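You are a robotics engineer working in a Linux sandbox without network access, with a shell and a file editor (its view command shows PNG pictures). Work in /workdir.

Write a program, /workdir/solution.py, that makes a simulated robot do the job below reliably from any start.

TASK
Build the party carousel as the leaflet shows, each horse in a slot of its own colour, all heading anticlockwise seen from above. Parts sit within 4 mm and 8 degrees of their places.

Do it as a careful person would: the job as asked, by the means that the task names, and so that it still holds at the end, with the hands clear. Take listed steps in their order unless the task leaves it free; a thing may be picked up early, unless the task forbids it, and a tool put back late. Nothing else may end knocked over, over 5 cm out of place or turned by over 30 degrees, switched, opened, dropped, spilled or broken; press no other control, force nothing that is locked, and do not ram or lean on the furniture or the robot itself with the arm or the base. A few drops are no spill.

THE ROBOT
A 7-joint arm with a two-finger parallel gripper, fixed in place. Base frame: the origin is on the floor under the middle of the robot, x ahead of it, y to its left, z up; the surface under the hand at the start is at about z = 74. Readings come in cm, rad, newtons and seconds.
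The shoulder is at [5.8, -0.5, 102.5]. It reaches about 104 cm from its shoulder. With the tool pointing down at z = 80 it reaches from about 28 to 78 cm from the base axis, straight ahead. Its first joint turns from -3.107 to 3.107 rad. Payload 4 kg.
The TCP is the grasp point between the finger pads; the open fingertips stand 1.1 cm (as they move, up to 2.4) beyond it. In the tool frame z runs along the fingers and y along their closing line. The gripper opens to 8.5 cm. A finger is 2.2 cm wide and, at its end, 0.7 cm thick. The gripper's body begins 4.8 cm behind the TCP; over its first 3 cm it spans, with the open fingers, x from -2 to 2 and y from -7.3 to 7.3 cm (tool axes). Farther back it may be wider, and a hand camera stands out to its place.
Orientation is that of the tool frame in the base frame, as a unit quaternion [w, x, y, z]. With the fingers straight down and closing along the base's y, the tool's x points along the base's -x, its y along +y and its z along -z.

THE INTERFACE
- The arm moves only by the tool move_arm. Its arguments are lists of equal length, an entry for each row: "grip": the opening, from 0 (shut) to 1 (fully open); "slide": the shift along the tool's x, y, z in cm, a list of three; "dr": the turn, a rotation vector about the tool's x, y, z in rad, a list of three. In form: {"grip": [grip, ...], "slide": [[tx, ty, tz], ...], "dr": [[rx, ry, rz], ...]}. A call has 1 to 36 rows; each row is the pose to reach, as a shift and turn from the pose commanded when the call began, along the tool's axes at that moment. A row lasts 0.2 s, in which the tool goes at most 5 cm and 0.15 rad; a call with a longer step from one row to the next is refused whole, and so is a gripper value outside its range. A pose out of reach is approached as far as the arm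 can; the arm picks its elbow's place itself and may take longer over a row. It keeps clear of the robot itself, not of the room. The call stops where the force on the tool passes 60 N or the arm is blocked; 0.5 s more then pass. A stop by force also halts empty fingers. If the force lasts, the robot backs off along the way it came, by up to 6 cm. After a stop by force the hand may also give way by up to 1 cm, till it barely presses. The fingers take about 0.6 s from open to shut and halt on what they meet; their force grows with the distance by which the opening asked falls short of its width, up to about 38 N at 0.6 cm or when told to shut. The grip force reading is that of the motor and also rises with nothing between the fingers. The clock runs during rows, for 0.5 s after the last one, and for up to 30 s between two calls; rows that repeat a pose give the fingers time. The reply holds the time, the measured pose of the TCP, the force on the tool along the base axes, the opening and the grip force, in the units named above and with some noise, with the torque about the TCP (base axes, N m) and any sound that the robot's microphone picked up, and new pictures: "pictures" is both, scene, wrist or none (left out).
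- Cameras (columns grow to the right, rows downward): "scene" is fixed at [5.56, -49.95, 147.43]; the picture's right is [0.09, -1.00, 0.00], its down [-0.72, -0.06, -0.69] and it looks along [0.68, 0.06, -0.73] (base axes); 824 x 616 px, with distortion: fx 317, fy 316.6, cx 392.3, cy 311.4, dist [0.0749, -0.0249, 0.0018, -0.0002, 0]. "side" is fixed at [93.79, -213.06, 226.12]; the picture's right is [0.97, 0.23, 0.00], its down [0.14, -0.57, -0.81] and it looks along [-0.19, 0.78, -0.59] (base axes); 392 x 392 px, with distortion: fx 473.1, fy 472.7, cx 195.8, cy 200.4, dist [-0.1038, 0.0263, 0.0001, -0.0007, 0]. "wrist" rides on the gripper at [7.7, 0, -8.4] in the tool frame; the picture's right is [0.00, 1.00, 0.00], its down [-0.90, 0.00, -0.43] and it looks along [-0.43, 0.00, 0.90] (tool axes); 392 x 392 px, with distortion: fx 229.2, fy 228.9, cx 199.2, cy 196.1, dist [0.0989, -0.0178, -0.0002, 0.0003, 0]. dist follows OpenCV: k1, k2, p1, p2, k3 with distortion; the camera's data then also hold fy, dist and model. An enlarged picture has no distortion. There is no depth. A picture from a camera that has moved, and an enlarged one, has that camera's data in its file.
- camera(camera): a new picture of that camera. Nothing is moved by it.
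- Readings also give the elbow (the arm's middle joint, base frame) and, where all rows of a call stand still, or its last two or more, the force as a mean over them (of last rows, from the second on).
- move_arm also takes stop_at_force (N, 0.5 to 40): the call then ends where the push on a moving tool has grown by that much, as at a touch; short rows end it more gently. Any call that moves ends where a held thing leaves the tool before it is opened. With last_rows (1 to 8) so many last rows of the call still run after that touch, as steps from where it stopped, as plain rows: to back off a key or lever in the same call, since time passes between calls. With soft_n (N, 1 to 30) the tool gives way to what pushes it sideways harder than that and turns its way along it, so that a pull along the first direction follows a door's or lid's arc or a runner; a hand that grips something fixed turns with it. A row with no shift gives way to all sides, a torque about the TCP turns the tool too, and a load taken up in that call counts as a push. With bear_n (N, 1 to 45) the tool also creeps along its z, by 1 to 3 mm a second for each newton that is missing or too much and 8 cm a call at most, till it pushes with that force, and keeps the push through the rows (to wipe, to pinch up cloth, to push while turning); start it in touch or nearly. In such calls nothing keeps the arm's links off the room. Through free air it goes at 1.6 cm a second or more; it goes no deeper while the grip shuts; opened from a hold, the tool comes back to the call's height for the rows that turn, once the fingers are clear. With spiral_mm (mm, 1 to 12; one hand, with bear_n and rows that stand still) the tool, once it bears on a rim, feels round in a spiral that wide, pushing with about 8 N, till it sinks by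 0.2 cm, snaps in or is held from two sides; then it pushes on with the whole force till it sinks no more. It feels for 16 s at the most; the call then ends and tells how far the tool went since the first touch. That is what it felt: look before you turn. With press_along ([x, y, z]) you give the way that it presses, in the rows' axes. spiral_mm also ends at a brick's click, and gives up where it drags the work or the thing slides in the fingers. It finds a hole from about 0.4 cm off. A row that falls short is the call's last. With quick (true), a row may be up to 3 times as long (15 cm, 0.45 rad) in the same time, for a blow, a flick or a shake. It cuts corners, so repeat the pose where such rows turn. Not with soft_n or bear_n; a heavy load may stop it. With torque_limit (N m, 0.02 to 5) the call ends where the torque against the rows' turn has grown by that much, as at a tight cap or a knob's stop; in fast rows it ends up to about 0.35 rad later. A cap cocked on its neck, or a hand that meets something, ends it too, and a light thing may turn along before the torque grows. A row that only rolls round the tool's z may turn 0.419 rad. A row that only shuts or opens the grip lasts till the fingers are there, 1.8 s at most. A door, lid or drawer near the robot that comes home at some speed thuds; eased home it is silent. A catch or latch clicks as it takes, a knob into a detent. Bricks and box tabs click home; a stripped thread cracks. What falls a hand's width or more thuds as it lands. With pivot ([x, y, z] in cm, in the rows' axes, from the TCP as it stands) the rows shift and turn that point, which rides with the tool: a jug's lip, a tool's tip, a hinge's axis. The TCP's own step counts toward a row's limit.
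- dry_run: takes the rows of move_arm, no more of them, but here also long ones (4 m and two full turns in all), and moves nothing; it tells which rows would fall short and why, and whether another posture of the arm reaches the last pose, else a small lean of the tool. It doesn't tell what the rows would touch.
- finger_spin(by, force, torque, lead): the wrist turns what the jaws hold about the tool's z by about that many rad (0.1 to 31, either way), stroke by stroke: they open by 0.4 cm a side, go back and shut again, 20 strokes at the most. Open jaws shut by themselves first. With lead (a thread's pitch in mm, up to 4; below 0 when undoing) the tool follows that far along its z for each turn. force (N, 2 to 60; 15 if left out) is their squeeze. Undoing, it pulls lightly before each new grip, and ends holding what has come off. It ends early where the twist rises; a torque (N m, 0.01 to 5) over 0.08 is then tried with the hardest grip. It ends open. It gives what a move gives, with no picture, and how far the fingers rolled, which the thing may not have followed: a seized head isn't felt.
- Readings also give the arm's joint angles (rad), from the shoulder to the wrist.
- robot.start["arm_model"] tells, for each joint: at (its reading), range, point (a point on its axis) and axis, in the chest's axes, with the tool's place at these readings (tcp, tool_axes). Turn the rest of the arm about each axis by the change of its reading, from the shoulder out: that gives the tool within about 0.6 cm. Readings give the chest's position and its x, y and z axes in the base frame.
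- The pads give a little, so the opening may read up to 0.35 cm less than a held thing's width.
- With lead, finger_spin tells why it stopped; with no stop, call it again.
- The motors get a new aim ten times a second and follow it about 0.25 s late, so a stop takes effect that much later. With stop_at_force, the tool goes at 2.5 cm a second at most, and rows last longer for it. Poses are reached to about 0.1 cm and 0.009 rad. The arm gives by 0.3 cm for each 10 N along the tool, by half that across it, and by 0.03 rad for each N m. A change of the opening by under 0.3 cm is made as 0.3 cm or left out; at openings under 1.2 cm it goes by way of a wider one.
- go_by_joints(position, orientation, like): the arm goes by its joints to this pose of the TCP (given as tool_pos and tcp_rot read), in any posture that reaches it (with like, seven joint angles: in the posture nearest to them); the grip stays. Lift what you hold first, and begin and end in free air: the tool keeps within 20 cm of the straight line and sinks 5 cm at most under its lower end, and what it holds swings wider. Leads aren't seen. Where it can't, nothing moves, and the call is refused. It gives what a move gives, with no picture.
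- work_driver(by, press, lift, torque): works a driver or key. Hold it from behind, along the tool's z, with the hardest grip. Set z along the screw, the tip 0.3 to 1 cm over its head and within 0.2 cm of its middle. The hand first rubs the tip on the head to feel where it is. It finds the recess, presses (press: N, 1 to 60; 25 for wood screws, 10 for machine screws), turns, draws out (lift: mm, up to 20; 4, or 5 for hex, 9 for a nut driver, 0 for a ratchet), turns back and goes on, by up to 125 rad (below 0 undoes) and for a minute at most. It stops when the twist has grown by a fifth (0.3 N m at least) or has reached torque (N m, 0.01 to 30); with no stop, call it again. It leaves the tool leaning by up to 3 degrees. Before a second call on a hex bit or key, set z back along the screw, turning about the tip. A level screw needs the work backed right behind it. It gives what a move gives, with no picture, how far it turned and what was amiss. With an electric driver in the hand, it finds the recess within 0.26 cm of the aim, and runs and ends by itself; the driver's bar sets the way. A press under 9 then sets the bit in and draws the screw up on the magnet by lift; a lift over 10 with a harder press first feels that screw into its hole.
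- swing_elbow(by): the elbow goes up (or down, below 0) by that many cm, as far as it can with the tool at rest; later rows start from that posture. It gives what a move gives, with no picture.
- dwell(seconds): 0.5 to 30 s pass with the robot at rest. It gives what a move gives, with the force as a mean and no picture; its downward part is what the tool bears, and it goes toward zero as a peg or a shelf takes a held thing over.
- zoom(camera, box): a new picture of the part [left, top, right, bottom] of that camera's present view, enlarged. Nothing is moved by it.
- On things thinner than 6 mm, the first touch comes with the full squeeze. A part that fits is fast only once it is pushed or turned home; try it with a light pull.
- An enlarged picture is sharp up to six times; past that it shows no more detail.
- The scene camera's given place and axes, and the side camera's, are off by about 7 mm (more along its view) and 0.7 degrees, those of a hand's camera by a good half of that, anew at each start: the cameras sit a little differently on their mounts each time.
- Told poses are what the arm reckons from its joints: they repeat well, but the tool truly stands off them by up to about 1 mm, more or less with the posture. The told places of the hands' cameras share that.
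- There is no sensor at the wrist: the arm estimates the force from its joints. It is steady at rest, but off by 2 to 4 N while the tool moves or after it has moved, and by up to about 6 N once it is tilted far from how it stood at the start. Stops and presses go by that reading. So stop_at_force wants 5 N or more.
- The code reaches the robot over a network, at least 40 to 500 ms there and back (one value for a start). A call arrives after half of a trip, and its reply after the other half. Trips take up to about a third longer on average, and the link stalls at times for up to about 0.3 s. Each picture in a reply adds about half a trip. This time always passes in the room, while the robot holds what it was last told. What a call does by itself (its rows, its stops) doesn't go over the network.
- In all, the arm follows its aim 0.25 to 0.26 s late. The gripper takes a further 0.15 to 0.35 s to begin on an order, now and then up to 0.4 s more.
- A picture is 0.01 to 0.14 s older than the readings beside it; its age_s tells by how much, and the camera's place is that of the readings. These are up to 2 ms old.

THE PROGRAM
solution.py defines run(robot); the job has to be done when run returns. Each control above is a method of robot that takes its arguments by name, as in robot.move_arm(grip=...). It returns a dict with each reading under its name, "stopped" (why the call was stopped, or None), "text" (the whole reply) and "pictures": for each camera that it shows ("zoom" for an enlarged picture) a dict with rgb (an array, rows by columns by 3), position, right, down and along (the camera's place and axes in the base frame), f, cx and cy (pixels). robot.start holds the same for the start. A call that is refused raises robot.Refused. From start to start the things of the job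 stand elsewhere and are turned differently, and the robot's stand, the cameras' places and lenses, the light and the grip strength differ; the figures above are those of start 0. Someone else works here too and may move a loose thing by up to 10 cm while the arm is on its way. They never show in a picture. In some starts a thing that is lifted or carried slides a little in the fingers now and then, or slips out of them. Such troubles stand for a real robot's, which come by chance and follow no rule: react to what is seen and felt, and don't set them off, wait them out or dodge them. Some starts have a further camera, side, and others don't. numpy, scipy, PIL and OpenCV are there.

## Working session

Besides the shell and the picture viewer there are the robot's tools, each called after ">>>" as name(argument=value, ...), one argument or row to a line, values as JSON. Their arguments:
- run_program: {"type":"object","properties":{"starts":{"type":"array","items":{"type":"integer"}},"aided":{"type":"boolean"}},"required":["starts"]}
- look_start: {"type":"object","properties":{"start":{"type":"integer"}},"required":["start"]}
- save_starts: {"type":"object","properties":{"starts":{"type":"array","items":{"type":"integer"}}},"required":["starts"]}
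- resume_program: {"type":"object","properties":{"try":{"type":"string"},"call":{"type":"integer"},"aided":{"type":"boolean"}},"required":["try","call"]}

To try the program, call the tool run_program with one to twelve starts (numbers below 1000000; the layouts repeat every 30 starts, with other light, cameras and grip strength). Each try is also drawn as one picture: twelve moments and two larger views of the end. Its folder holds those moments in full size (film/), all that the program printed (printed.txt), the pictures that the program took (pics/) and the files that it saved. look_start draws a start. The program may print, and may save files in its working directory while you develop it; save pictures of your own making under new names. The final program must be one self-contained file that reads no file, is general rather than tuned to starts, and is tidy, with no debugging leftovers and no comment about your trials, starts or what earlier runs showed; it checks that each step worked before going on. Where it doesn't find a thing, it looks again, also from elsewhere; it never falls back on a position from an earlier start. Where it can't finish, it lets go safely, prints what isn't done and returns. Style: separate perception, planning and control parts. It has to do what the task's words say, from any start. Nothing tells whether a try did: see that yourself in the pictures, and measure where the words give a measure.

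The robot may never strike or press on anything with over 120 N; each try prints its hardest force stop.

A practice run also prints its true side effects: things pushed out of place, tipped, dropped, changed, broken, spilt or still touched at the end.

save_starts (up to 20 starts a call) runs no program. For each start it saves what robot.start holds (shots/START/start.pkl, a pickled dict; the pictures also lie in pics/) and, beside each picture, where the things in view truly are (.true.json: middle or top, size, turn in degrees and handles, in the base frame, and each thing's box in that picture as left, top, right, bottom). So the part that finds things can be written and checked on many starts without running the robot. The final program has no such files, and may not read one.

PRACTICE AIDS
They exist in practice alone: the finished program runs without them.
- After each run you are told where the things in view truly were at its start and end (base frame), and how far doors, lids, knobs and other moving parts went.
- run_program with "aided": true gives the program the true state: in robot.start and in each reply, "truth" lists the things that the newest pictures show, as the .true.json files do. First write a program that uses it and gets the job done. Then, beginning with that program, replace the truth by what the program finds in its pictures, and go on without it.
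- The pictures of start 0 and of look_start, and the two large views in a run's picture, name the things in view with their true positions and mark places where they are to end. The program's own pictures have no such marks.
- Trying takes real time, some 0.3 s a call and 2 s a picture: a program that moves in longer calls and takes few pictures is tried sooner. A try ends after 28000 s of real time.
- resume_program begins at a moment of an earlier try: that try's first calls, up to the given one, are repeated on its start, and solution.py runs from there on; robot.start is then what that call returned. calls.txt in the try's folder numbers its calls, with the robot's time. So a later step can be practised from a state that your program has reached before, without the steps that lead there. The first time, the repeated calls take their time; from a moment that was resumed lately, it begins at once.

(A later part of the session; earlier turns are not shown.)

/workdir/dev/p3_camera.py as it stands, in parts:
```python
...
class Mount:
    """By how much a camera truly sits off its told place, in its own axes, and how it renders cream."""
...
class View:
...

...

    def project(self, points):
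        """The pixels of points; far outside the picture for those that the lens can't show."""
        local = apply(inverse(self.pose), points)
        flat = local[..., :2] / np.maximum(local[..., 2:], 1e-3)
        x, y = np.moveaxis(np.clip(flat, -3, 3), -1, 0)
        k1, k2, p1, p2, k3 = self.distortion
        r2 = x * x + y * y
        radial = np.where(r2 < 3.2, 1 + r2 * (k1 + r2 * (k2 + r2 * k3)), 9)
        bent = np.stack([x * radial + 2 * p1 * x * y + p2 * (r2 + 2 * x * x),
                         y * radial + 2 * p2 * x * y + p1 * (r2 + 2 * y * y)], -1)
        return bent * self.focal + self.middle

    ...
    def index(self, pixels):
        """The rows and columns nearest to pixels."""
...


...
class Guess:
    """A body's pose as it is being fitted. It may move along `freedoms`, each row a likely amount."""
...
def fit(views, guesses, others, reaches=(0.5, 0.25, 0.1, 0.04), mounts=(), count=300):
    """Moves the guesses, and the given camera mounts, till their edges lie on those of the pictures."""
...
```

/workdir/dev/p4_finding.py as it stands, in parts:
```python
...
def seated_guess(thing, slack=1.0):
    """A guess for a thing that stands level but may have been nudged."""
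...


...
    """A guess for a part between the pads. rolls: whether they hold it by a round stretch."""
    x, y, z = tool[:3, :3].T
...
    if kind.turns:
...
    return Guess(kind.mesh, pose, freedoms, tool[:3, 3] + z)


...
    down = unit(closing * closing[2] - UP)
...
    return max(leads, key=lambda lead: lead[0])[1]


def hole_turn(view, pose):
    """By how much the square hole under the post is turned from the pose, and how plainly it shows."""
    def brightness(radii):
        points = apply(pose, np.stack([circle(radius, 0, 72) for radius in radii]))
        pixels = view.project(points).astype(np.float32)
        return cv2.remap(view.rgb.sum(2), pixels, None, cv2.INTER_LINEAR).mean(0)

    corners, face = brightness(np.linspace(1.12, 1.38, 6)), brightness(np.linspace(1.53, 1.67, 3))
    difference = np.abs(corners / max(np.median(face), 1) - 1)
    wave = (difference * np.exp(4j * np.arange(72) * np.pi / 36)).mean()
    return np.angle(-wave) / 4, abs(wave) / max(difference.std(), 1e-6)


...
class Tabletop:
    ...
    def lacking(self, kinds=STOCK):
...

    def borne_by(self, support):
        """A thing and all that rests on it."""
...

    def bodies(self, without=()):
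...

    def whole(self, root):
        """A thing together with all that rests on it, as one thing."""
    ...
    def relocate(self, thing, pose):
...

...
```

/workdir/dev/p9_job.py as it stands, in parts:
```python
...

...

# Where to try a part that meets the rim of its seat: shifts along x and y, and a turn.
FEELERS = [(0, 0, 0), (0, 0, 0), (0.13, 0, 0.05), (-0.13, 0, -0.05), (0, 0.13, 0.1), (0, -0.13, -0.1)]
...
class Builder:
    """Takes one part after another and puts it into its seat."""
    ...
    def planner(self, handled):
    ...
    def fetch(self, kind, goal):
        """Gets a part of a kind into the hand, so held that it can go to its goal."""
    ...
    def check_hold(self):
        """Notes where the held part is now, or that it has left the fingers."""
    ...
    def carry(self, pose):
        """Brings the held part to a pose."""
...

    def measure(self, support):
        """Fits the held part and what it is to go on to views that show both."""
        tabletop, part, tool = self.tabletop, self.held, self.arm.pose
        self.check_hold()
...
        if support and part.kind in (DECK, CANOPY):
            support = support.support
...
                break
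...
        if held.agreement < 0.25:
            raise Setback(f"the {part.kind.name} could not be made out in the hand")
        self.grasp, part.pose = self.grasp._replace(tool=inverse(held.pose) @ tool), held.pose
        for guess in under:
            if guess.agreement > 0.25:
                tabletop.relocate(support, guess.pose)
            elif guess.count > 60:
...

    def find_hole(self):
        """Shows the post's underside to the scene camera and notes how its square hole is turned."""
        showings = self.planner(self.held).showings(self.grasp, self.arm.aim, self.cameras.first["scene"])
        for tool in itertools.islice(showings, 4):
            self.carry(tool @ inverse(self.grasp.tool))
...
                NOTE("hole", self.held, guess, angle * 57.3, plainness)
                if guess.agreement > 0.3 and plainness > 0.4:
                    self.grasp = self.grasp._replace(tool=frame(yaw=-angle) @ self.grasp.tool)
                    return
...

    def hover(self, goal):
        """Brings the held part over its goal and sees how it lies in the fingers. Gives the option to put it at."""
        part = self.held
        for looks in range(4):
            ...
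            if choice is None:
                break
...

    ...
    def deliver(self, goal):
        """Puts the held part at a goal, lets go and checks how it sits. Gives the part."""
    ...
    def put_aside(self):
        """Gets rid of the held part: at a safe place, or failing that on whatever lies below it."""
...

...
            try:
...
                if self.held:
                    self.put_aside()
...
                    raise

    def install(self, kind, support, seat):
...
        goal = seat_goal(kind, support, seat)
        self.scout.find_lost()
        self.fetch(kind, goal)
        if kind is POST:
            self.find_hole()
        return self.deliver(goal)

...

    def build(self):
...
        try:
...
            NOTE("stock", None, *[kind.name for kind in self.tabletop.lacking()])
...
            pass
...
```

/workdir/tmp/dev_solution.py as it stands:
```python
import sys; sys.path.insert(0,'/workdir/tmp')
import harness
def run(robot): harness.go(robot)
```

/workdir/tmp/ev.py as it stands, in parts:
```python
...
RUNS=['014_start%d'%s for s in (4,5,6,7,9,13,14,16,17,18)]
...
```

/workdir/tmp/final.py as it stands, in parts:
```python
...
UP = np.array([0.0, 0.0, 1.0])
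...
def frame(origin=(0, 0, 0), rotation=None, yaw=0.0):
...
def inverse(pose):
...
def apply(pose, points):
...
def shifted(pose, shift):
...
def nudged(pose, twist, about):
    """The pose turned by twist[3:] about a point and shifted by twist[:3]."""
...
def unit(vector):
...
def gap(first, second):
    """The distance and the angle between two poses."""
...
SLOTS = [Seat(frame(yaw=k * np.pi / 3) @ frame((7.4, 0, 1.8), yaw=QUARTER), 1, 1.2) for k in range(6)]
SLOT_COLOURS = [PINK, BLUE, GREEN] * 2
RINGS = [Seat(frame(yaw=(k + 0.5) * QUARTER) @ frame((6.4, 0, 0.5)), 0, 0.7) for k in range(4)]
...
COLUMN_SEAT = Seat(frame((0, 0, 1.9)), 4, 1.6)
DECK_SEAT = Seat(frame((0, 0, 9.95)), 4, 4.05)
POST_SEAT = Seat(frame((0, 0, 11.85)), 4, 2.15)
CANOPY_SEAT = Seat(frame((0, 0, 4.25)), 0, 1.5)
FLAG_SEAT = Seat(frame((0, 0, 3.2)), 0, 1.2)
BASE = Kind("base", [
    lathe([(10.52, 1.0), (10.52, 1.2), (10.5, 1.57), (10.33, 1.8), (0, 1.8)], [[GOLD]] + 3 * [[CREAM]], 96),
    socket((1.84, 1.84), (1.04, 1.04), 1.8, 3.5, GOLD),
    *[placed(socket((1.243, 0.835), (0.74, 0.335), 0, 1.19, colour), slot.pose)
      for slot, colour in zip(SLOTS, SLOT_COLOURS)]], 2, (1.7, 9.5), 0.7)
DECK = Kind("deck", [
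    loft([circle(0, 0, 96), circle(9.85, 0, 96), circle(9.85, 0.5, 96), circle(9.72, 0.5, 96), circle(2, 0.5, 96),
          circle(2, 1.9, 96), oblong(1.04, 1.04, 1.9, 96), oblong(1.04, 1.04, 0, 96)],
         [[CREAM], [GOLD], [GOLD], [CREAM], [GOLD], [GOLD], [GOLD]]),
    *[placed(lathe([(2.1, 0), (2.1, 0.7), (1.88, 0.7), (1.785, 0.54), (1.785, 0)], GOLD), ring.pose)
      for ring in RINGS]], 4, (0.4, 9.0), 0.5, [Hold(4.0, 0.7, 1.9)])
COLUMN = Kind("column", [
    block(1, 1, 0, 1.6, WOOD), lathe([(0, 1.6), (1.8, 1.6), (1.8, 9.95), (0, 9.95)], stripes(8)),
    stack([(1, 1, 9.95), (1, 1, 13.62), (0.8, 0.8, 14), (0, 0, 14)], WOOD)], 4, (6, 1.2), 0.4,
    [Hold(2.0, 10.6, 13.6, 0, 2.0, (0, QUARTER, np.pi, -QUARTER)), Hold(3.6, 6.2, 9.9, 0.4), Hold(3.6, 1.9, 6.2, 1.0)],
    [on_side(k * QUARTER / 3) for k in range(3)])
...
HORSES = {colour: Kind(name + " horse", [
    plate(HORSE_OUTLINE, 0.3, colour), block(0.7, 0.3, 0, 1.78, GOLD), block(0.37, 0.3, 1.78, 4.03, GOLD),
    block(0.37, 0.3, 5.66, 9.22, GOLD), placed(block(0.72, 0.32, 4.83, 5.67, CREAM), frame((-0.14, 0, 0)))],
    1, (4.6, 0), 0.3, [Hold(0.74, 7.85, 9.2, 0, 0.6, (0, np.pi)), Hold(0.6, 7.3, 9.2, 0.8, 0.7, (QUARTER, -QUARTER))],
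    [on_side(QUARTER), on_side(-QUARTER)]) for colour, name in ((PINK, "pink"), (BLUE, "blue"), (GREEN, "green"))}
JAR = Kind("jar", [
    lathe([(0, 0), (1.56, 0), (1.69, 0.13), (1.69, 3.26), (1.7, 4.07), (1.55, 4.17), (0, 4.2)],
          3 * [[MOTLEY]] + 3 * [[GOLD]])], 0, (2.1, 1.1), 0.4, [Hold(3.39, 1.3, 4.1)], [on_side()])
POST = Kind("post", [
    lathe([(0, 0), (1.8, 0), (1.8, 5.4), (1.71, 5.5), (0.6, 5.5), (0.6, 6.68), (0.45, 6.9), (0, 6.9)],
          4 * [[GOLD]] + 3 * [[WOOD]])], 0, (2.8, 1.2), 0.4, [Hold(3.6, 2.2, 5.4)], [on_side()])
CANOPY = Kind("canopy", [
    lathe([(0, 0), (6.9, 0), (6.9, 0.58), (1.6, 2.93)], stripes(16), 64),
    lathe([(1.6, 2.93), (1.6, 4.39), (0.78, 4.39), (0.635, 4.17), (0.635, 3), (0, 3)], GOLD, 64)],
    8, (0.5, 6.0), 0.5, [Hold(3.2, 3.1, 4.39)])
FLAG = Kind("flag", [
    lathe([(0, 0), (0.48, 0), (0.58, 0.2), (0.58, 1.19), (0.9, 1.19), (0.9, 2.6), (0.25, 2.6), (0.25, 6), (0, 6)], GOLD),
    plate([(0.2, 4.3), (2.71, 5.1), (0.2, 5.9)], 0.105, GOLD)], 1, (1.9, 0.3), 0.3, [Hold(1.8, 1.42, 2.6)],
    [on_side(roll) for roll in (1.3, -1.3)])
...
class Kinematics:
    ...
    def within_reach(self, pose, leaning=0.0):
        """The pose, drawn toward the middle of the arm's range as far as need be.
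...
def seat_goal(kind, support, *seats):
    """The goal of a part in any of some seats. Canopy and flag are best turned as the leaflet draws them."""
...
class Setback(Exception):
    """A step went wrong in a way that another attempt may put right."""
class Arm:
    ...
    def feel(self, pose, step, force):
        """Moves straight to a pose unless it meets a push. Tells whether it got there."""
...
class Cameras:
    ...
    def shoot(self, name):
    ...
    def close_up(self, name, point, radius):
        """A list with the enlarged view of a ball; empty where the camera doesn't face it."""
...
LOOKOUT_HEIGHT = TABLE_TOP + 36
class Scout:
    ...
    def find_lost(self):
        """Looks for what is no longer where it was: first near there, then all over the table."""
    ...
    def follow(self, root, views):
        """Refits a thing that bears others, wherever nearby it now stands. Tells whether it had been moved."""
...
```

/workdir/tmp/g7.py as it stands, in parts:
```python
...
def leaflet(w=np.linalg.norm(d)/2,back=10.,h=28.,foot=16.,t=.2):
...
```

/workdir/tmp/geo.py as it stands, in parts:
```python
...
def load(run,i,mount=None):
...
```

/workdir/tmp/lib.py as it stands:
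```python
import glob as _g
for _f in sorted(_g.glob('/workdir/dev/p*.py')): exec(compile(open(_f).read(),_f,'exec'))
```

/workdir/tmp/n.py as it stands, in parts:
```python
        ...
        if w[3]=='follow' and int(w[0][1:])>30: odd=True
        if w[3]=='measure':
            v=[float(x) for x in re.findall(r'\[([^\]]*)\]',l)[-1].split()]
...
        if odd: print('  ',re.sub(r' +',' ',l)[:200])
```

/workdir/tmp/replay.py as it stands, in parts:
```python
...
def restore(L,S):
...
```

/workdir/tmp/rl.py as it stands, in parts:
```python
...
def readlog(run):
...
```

```bash
cd /workdir; python3 - <<'E'
p='dev/p4_finding.py'; s=open(p).read()
old=s[s.index('def held_guess'):s.index('def hole_turn(')]
new='''def held_guess(kind, pose, tool, rolls):
    """A guess for a part between the pads. rolls: whether they hold it by a round stretch."""
    x, y, z = tool[:3, :3].T
    swings = [0.025 * y, 0.01 * np.cross(y, pose[:3, 2])]
    if kind.turns:
        swings.append((0.08 if rolls else 0.01) * pose[:3, 2])
    freedoms = [[*shift, 0, 0, 0] for shift in (0.1 * x, 0.04 * y, 0.1 * z)] + [[0, 0, 0, *swing] for swing in swings]
    return Guess(kind.mesh, pose, freedoms, tool[:3, 3] + z)


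def slipped_pose(view, kind, pose, tool, swings, others):
    """Where a held part is, given that it may have slid down between the pads from a pose, or swung there."""
    closing, leads = tool[:3, 1], []
    down = unit(closing * closing[2] - UP)
    for swing, slide in itertools.product(swings, np.arange(-0.25, 2.3, 0.25)):
        start = nudged(pose, np.r_[down * slide, closing * swing], apply(tool, UP))
        guess = Guess(kind.mesh, start, [[*down * 0.1, 0, 0, 0], [*closing * 0.03, 0, 0, 0]])
        fit([view], [guess], others, (0.12, 0.08), count=200)
        leads.append((guess.agreement - 0.03 * abs(slide) - 0.04 * (slide != 0), guess.pose))
    return max(leads, key=lambda lead: lead[0])[1]


'''
s=s.replace(old,new); open(p,'w').write(s)

p='dev/p3_camera.py'; s=open(p).read()
s=s.replace('''    def project(self, points):''','''    def loosen(self, spread):
        """Gives the view a mount of its own, so that a fit may shift its camera by about that much. Gives the mount."""
        white, self.told = self.mount.white, self.pose
        self.mount = Mount([spread] * 3 + [1e-4] * 3)
        self.mount.white = white
        return self.mount

    def project(self, points):''')
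open(p,'w').write(s)

p='dev/p9_job.py'; s=open(p).read()
old=s[s.index('    def measure'):s.index('    def hover')]
new='''    def measure(self, support):
        """Fits the held part and what it is to go on to views that show both."""
        tabletop, part, tool = self.tabletop, self.held, self.arm.pose
        self.check_hold()
        wrist, *aside = views = [self.cameras.shoot("wrist"), *self.cameras.close_up("scene", part.pose[:3, 3], 11)]
        mounts = [view.loosen(0.3) for view in aside]
        if support and part.kind in (DECK, CANOPY):
            support = support.support
        members, fits = tabletop.borne_by(support) if support else [], []
        for swings in ((0,), (-0.48, -0.32, -0.16, -0.08, 0.08, 0.16, 0.32, 0.48)):
            pose = slipped_pose(wrist, part.kind, part.pose, tool, swings, tabletop.bodies([part]))
            guesses = [held_guess(part.kind, pose, tool, self.grasp.hold.closings is None)]
            guesses += [seated_guess(tabletop.whole(support))] if support else []
            fit(views, guesses, tabletop.bodies([part, *members]), (0.35, 0.2, 0.1, 0.05), mounts, 400)
            fits.append((guesses[0].agreement - 0.08 * len(fits), guesses))
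            if guesses[0].agreement > 0.42:
                break
        held, *under = max(fits, key=lambda one: one[0])[1]
        NOTE("measure", part, held, *under, (held.pose - part.pose)[:3, 3], gap(held.pose, part.pose)[1] * 57.3)
        if held.agreement < 0.25:
            raise Setback(f"the {part.kind.name} could not be made out in the hand")
        self.grasp, part.pose = self.grasp._replace(tool=inverse(held.pose) @ tool), held.pose
        for guess in under:
            if guess.agreement > 0.25:
                tabletop.relocate(support, guess.pose)
            elif guess.count > 60:
                self.scout.follow(support.root, [wrist, self.cameras.shoot("scene")])

    def find_hole(self):
        """Shows the post's underside to the scene camera and notes how its square hole is turned."""
        showings = self.planner(self.held).showings(self.grasp, self.arm.aim, self.cameras.first["scene"])
        for tool in itertools.islice(showings, 4):
            self.carry(tool @ inverse(self.grasp.tool))
            for view in self.cameras.close_up("scene", self.held.pose[:3, 3], 5):
                guess = held_guess(POST, self.held.pose, self.arm.pose, True)
                fit([view], [guess], [], (1.5, 0.8, 0.4, 0.2, 0.1, 0.05), [view.loosen(0.6)])
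                angle, plainness = hole_turn(view, guess.pose)
                NOTE("hole", self.held, guess, angle * 57.3, plainness)
                if guess.agreement > 0.3 and plainness > 0.4:
                    self.grasp = self.grasp._replace(tool=frame(yaw=-angle) @ self.grasp.tool)
                    return
        raise Setback("the hole under the post could not be made out")

'''
s=s.replace(old,new)
old=s[s.index('    def install'):]
new='''    def persist(self, step, *arguments):
        """Has several goes at a step, if need be, with the hand free at the start of each."""
        for goes_left in reversed(range(7)):
            try:
                return step(*arguments)
            except (Setback, self.arm.robot.Refused) as setback:
                print(f"Setback: {setback}.")
                if self.held:
                    self.put_aside()
                if not goes_left:
                    raise

    def install(self, kind, support, seat):
        """Gets a part of a kind into a seat. Gives the part."""
        goal = seat_goal(kind, support, seat)
        self.scout.find_lost()
        self.fetch(kind, goal)
        if kind is POST:
            self.find_hole()
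        return self.deliver(goal)

    def withdraw(self):
        """Takes the hand up and away from the carousel."""
        above = shifted(self.arm.aim, UP * max(LOOKOUT_HEIGHT - self.arm.aim[2, 3], 3))
        self.arm.feel(self.kinematics.within_reach(above, 0.5), 1.5, 15)

    def build(self):
        """Goes through the leaflet. Gives the steps that are not done."""
        steps = list(STEPS)
        try:
            self.persist(self.scout.survey)
            NOTE("stock", None, *[kind.name for kind in self.tabletop.lacking()])
            built = {BASE: self.tabletop.things[0]}
            while steps:
                kind, support, seat = steps[0]
                built[kind] = self.persist(self.install, kind, built[support], seat)
                steps.pop(0)
        except (Setback, self.arm.robot.Refused):
            pass
        self.withdraw()
        return steps


def run(robot):
    undone = Builder(robot).build()
    if undone:
        print("Not done:", ", ".join(f"{kind.name} on the {support.name}" for kind, support, _ in undone) + ".")
    else:
        print("The carousel is built.")
'''
s=s.replace(old,new)
s=s.replace('''# Where to try a part''','''# The leaflet's steps: a part, what it goes on and where.
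STEPS = [(COLUMN, BASE, COLUMN_SEAT),
         *[(HORSES[colour], BASE, slot) for slot, colour in zip(SLOTS, SLOT_COLOURS)],
         (DECK, COLUMN, DECK_SEAT),
         *[(JAR, DECK, ring) for ring in RINGS[::2] + RINGS[1::2]],
         (POST, COLUMN, POST_SEAT), (CANOPY, POST, CANOPY_SEAT), (FLAG, CANOPY, FLAG_SEAT)]

# Where to try a part''')
open(p,'w').write(s)
s=open('tmp/n.py').read()
old=s[s.index("        if w[3]=='measure':"):s.index("        if odd:")]
new='''        if w[3]=='measure':
            v=[float(x) for x in re.findall(r'\\[([^\\]]*)\\]',l)[-1].split()]
            odd|=max(map(abs,v[:3]))>0.35 or float(w[-1])>4 or (len(a)>1 and a[1]<0.35)
        l=l.replace('the force on the tool changed by as much as was asked; the commanded','force').replace(' 0. 0. 0.]',']')
'''
open('tmp/n.py','w').write(s.replace(old,new))
E
cat > tmp/build.py <<'E'
"""joins the parts into one file, without the NOTE lines"""
import glob,re,sys
src=''.join(open(f).read() for f in sorted(glob.glob('/workdir/dev/p*.py')))
src=re.sub(r'^ *NOTE\(.*\n','',src,flags=re.M); src=re.sub(r'\n{4,}','\n\n\n',src)
compile(src,'s','exec'); open(sys.argv[1] if len(sys.argv)>1 else '/workdir/solution.py','w').write(src)
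print(len(src.split('\n')),'lines; long:',[i+1 for i,l in enumerate(src.split('\n')) if len(l)>120])
E
cp solution.py tmp/dev_solution.py; python3 tmp/build.py tmp/final.py; export OMP_NUM_THREADS=1; python3 tmp/ev.py jar flag post; python3 - <<'E'
import sys; sys.path.insert(0,'/workdir/tmp')
from ev import *
for run in RUNS[:10]:
  L=readlog(run); D=pickle.load(open('/workdir/tmp/states_%s.pkl'%run,'rb'))
  a=[d for d in D if d['things'][d['held']][0]=='post'][0]; n=max(i for i in range(a['n']) if L[i][0]=='zoom')
  B=restore(L,dict(a,n=n-1)); B.check_hold(); v=B.cameras.close_up('scene',B.held.pose[:3,3],5)[0]
  g=held_guess(POST,B.held.pose,B.arm.pose,True); fit([v],[g],[],(1.5,.8,.4,.2,.1,.05),[v.loosen(.6)]); an,pl=hole_turn(v,g.pose); print(run,round(g.agreement,2),round(an*57.3,1),round(pl,2),end='; ')
E
```

```text
1922 lines; long: [287, 1193]
jar     n41 rel mean [-0.04 -0.   -0.06] sd [0.08 0.06 0.06] max 0.24 | prior [-0.06  0.   -0.04] [0.07 0.04 0.14] | held [-0.   -0.   -0.04] [0.1  0.07 0.07] lean 0.8
post    n10 rel mean [-0.02 -0.01  0.08] sd [0.05 0.05 0.03] max 0.13 | prior [ 0.03 -0.01 -0.02] [0.06 0.04 0.11] | held [-0.   -0.02  0.02] [0.06 0.06 0.04] lean 0.7
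flag    n8 rel mean [0.02 0.01 0.03] sd [0.05 0.04 0.02] max 0.10 | prior [-0.01  0.02  0.02] [0.08 0.05 0.07] | held [-0.02  0.02  0.05] [0.07 0.06 0.07] lean 0.4
014_start4 0.89 0.2 0.63; 014_start5 0.78 0.0 0.63; 014_start6 0.96 0.3 0.52; 014_start7 0.99 0.1 0.64; 014_start9 0.83 -0.0 0.6; 014_start13 0.98 -0.4 0.61; 014_start14 0.96 0.7 0.64; 014_start16 0.87 0.1 0.64; 014_start17 0.76 -0.1 0.57; 014_start18 0.99 -0.1 0.64; 
```

```bash
cd /workdir && ls -la . dev tmp | head -100 && wc -l dev/*.py && cat solution.py
```

```text
.:
total 36
drwxr-xr-x  8 agent agent 4096 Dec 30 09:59 .
drwxr-xr-x 22 root  root  4096 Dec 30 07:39 ..
drwxr-xr-x  2 agent agent 4096 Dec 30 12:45 dev
drwxr-xr-x  2 agent agent 4096 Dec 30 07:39 pics
drwxr-xr-x 31 agent agent 4096 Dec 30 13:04 runs
drwxr-xr-x 37 agent agent 4096 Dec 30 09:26 shots
-rw-r--r--  1 agent agent   95 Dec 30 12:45 solution.py
drwxr-xr-x  3 agent agent 4096 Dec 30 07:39 start0
drwxr-xr-x  3 agent agent 4096 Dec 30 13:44 tmp

dev:
total 124
drwxr-xr-x 2 agent agent  4096 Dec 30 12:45 .
drwxr-xr-x 8 agent agent  4096 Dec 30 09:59 ..
-rw-r--r-- 1 agent agent   488 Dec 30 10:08 p0_head.py
-rw-r--r-- 1 agent agent  6315 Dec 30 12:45 p1_geometry.py
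-rw-r--r-- 1 agent agent  8256 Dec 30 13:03 p2_shapes.py
-rw-r--r-- 1 agent agent 16234 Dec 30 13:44 p3_camera.py
-rw-r--r-- 1 agent agent 13986 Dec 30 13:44 p4_finding.py
-rw-r--r-- 1 agent agent  6079 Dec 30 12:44 p5_arm.py
-rw-r--r-- 1 agent agent 15344 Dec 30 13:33 p6_planner.py
-rw-r--r-- 1 agent agent  5293 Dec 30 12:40 p7_control.py
-rw-r--r-- 1 agent agent 10794 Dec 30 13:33 p8_scout.py
-rw-r--r-- 1 agent agent 13384 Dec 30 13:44 p9_job.py

tmp:
total 4724
drwxr-xr-x 3 agent agent    4096 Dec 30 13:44 .
drwxr-xr-x 8 agent agent    4096 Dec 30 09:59 ..
drwxr-xr-x 2 agent agent    4096 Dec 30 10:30 __pycache__
-rw-r--r-- 1 agent agent 1730174 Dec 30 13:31 a.png
-rw-r--r-- 1 agent agent 1100062 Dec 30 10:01 b.png
-rw-r--r-- 1 agent agent    2498 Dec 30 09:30 base_lib.py
-rw-r--r-- 1 agent agent     445 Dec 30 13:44 build.py
-rw-r--r-- 1 agent agent     904 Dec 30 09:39 col.py
-rw-r--r-- 1 agent agent      95 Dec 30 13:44 dev_solution.py
-rw-r--r-- 1 agent agent   31780 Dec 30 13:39 e0.pkl
-rw-r--r-- 1 agent agent   32210 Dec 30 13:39 e1.pkl
-rw-r--r-- 1 agent agent    2507 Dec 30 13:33 ev.py
-rw-r--r-- 1 agent agent    2271 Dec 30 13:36 ev2.py
-rw-r--r-- 1 agent agent     415 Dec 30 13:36 ev2s.py
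-rw-r--r-- 1 agent agent     484 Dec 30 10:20 f1.py
-rw-r--r-- 1 agent agent    2078 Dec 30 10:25 f2.py
-rw-r--r-- 1 agent agent    1154 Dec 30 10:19 f3.py
-rw-r--r-- 1 agent agent     675 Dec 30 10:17 f4.py
-rw-r--r-- 1 agent agent    1221 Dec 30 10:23 f5.py
-rw-r--r-- 1 agent agent   95286 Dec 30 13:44 final.py
-rw-r--r-- 1 agent agent    1131 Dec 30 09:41 g1.py
-rw-r--r-- 1 agent agent    1395 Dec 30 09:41 g2.py
-rw-r--r-- 1 agent agent    2419 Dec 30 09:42 g3.py
-rw-r--r-- 1 agent agent    1136 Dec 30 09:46 g4.py
-rw-r--r-- 1 agent agent    1789 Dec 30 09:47 g5.py
-rw-r--r-- 1 agent agent    4864 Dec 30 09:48 g6.py
-rw-r--r-- 1 agent agent    1898 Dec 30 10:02 g7.py
-rw-r--r-- 1 agent agent    3903 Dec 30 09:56 geo.py
-rw-r--r-- 1 agent agent    1645 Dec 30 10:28 harness.py
-rw-r--r-- 1 agent agent     287 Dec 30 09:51 lay.py
-rw-r--r-- 1 agent agent     108 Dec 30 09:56 lib.py
-rw-r--r-- 1 agent agent     583 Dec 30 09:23 m.py
-rw-r--r-- 1 agent agent    1015 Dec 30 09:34 mont.py
-rw-r--r-- 1 agent agent    1106 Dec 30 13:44 n.py
-rw-r--r-- 1 agent agent     774 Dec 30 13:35 o1.txt
-rw-r--r-- 1 agent agent    1213 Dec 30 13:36 o2.txt
-rw-r--r-- 1 agent agent    2744 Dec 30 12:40 p1.py
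-rw-r--r-- 1 agent agent    1737 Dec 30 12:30 p2.py
-rw-r--r-- 1 agent agent     802 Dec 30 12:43 p3.py
-rw-r--r-- 1 agent agent    2160 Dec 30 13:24 replay.py
-rw-r--r-- 1 agent agent     664 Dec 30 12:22 rl.py
-rw-r--r-- 1 agent agent  119565 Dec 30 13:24 states_014_start13.pkl
-rw-r--r-- 1 agent agent  204235 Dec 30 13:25 states_014_start14.pkl
-rw-r--r-- 1 agent agent  128244 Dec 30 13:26 states_014_start16.pkl
-rw-r--r-- 1 agent agent  120093 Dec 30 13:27 states_014_start17.pkl
-rw-r--r-- 1 agent agent  166940 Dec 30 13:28 states_014_start18.pkl
-rw-r--r-- 1 agent agent  124041 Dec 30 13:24 states_014_start4.pkl
-rw-r--r-- 1 agent agent  198654 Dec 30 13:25 states_014_start5.pkl
-rw-r--r-- 1 agent agent  122033 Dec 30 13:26 states_014_start6.pkl
-rw-r--r-- 1 agent agent  121551 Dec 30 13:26 states_014_start7.pkl
-rw-r--r-- 1 agent agent  122992 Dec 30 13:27 states_014_start9.pkl
-rw-r--r-- 1 agent agent     719 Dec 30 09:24 t.py
-rw-r--r-- 1 agent agent     756 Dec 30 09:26 t2.py
-rw-r--r-- 1 agent agent    1078 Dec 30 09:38 t3.py
-rw-r--r-- 1 agent agent     554 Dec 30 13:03 v1.py
-rw-r--r-- 1 agent agent    1053 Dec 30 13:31 v2.py
-rw-r--r-- 1 agent agent     970 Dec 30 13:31 v3.py
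-rw-r--r-- 1 agent agent     879 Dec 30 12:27 w1.py
-rw-r--r-- 1 agent agent     176 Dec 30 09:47 wm.npy
-rw-r--r-- 1 agent agent   93274 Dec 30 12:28 world16.pkl
-rw-r--r-- 1 agent agent  106794 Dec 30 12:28 world17.pkl
   15 dev/p0_head.py
  163 dev/p1_geometry.py
  159 dev/p2_shapes.py
  309 dev/p3_camera.py
  279 dev/p4_finding.py
  118 dev/p5_arm.py
  279 dev/p6_planner.py
  121 dev/p7_control.py
  212 dev/p8_scout.py
  280 dev/p9_job.py
 1935 total
import sys; sys.path.insert(0,'/workdir/tmp')
import harness
def run(robot): harness.go(robot)
```

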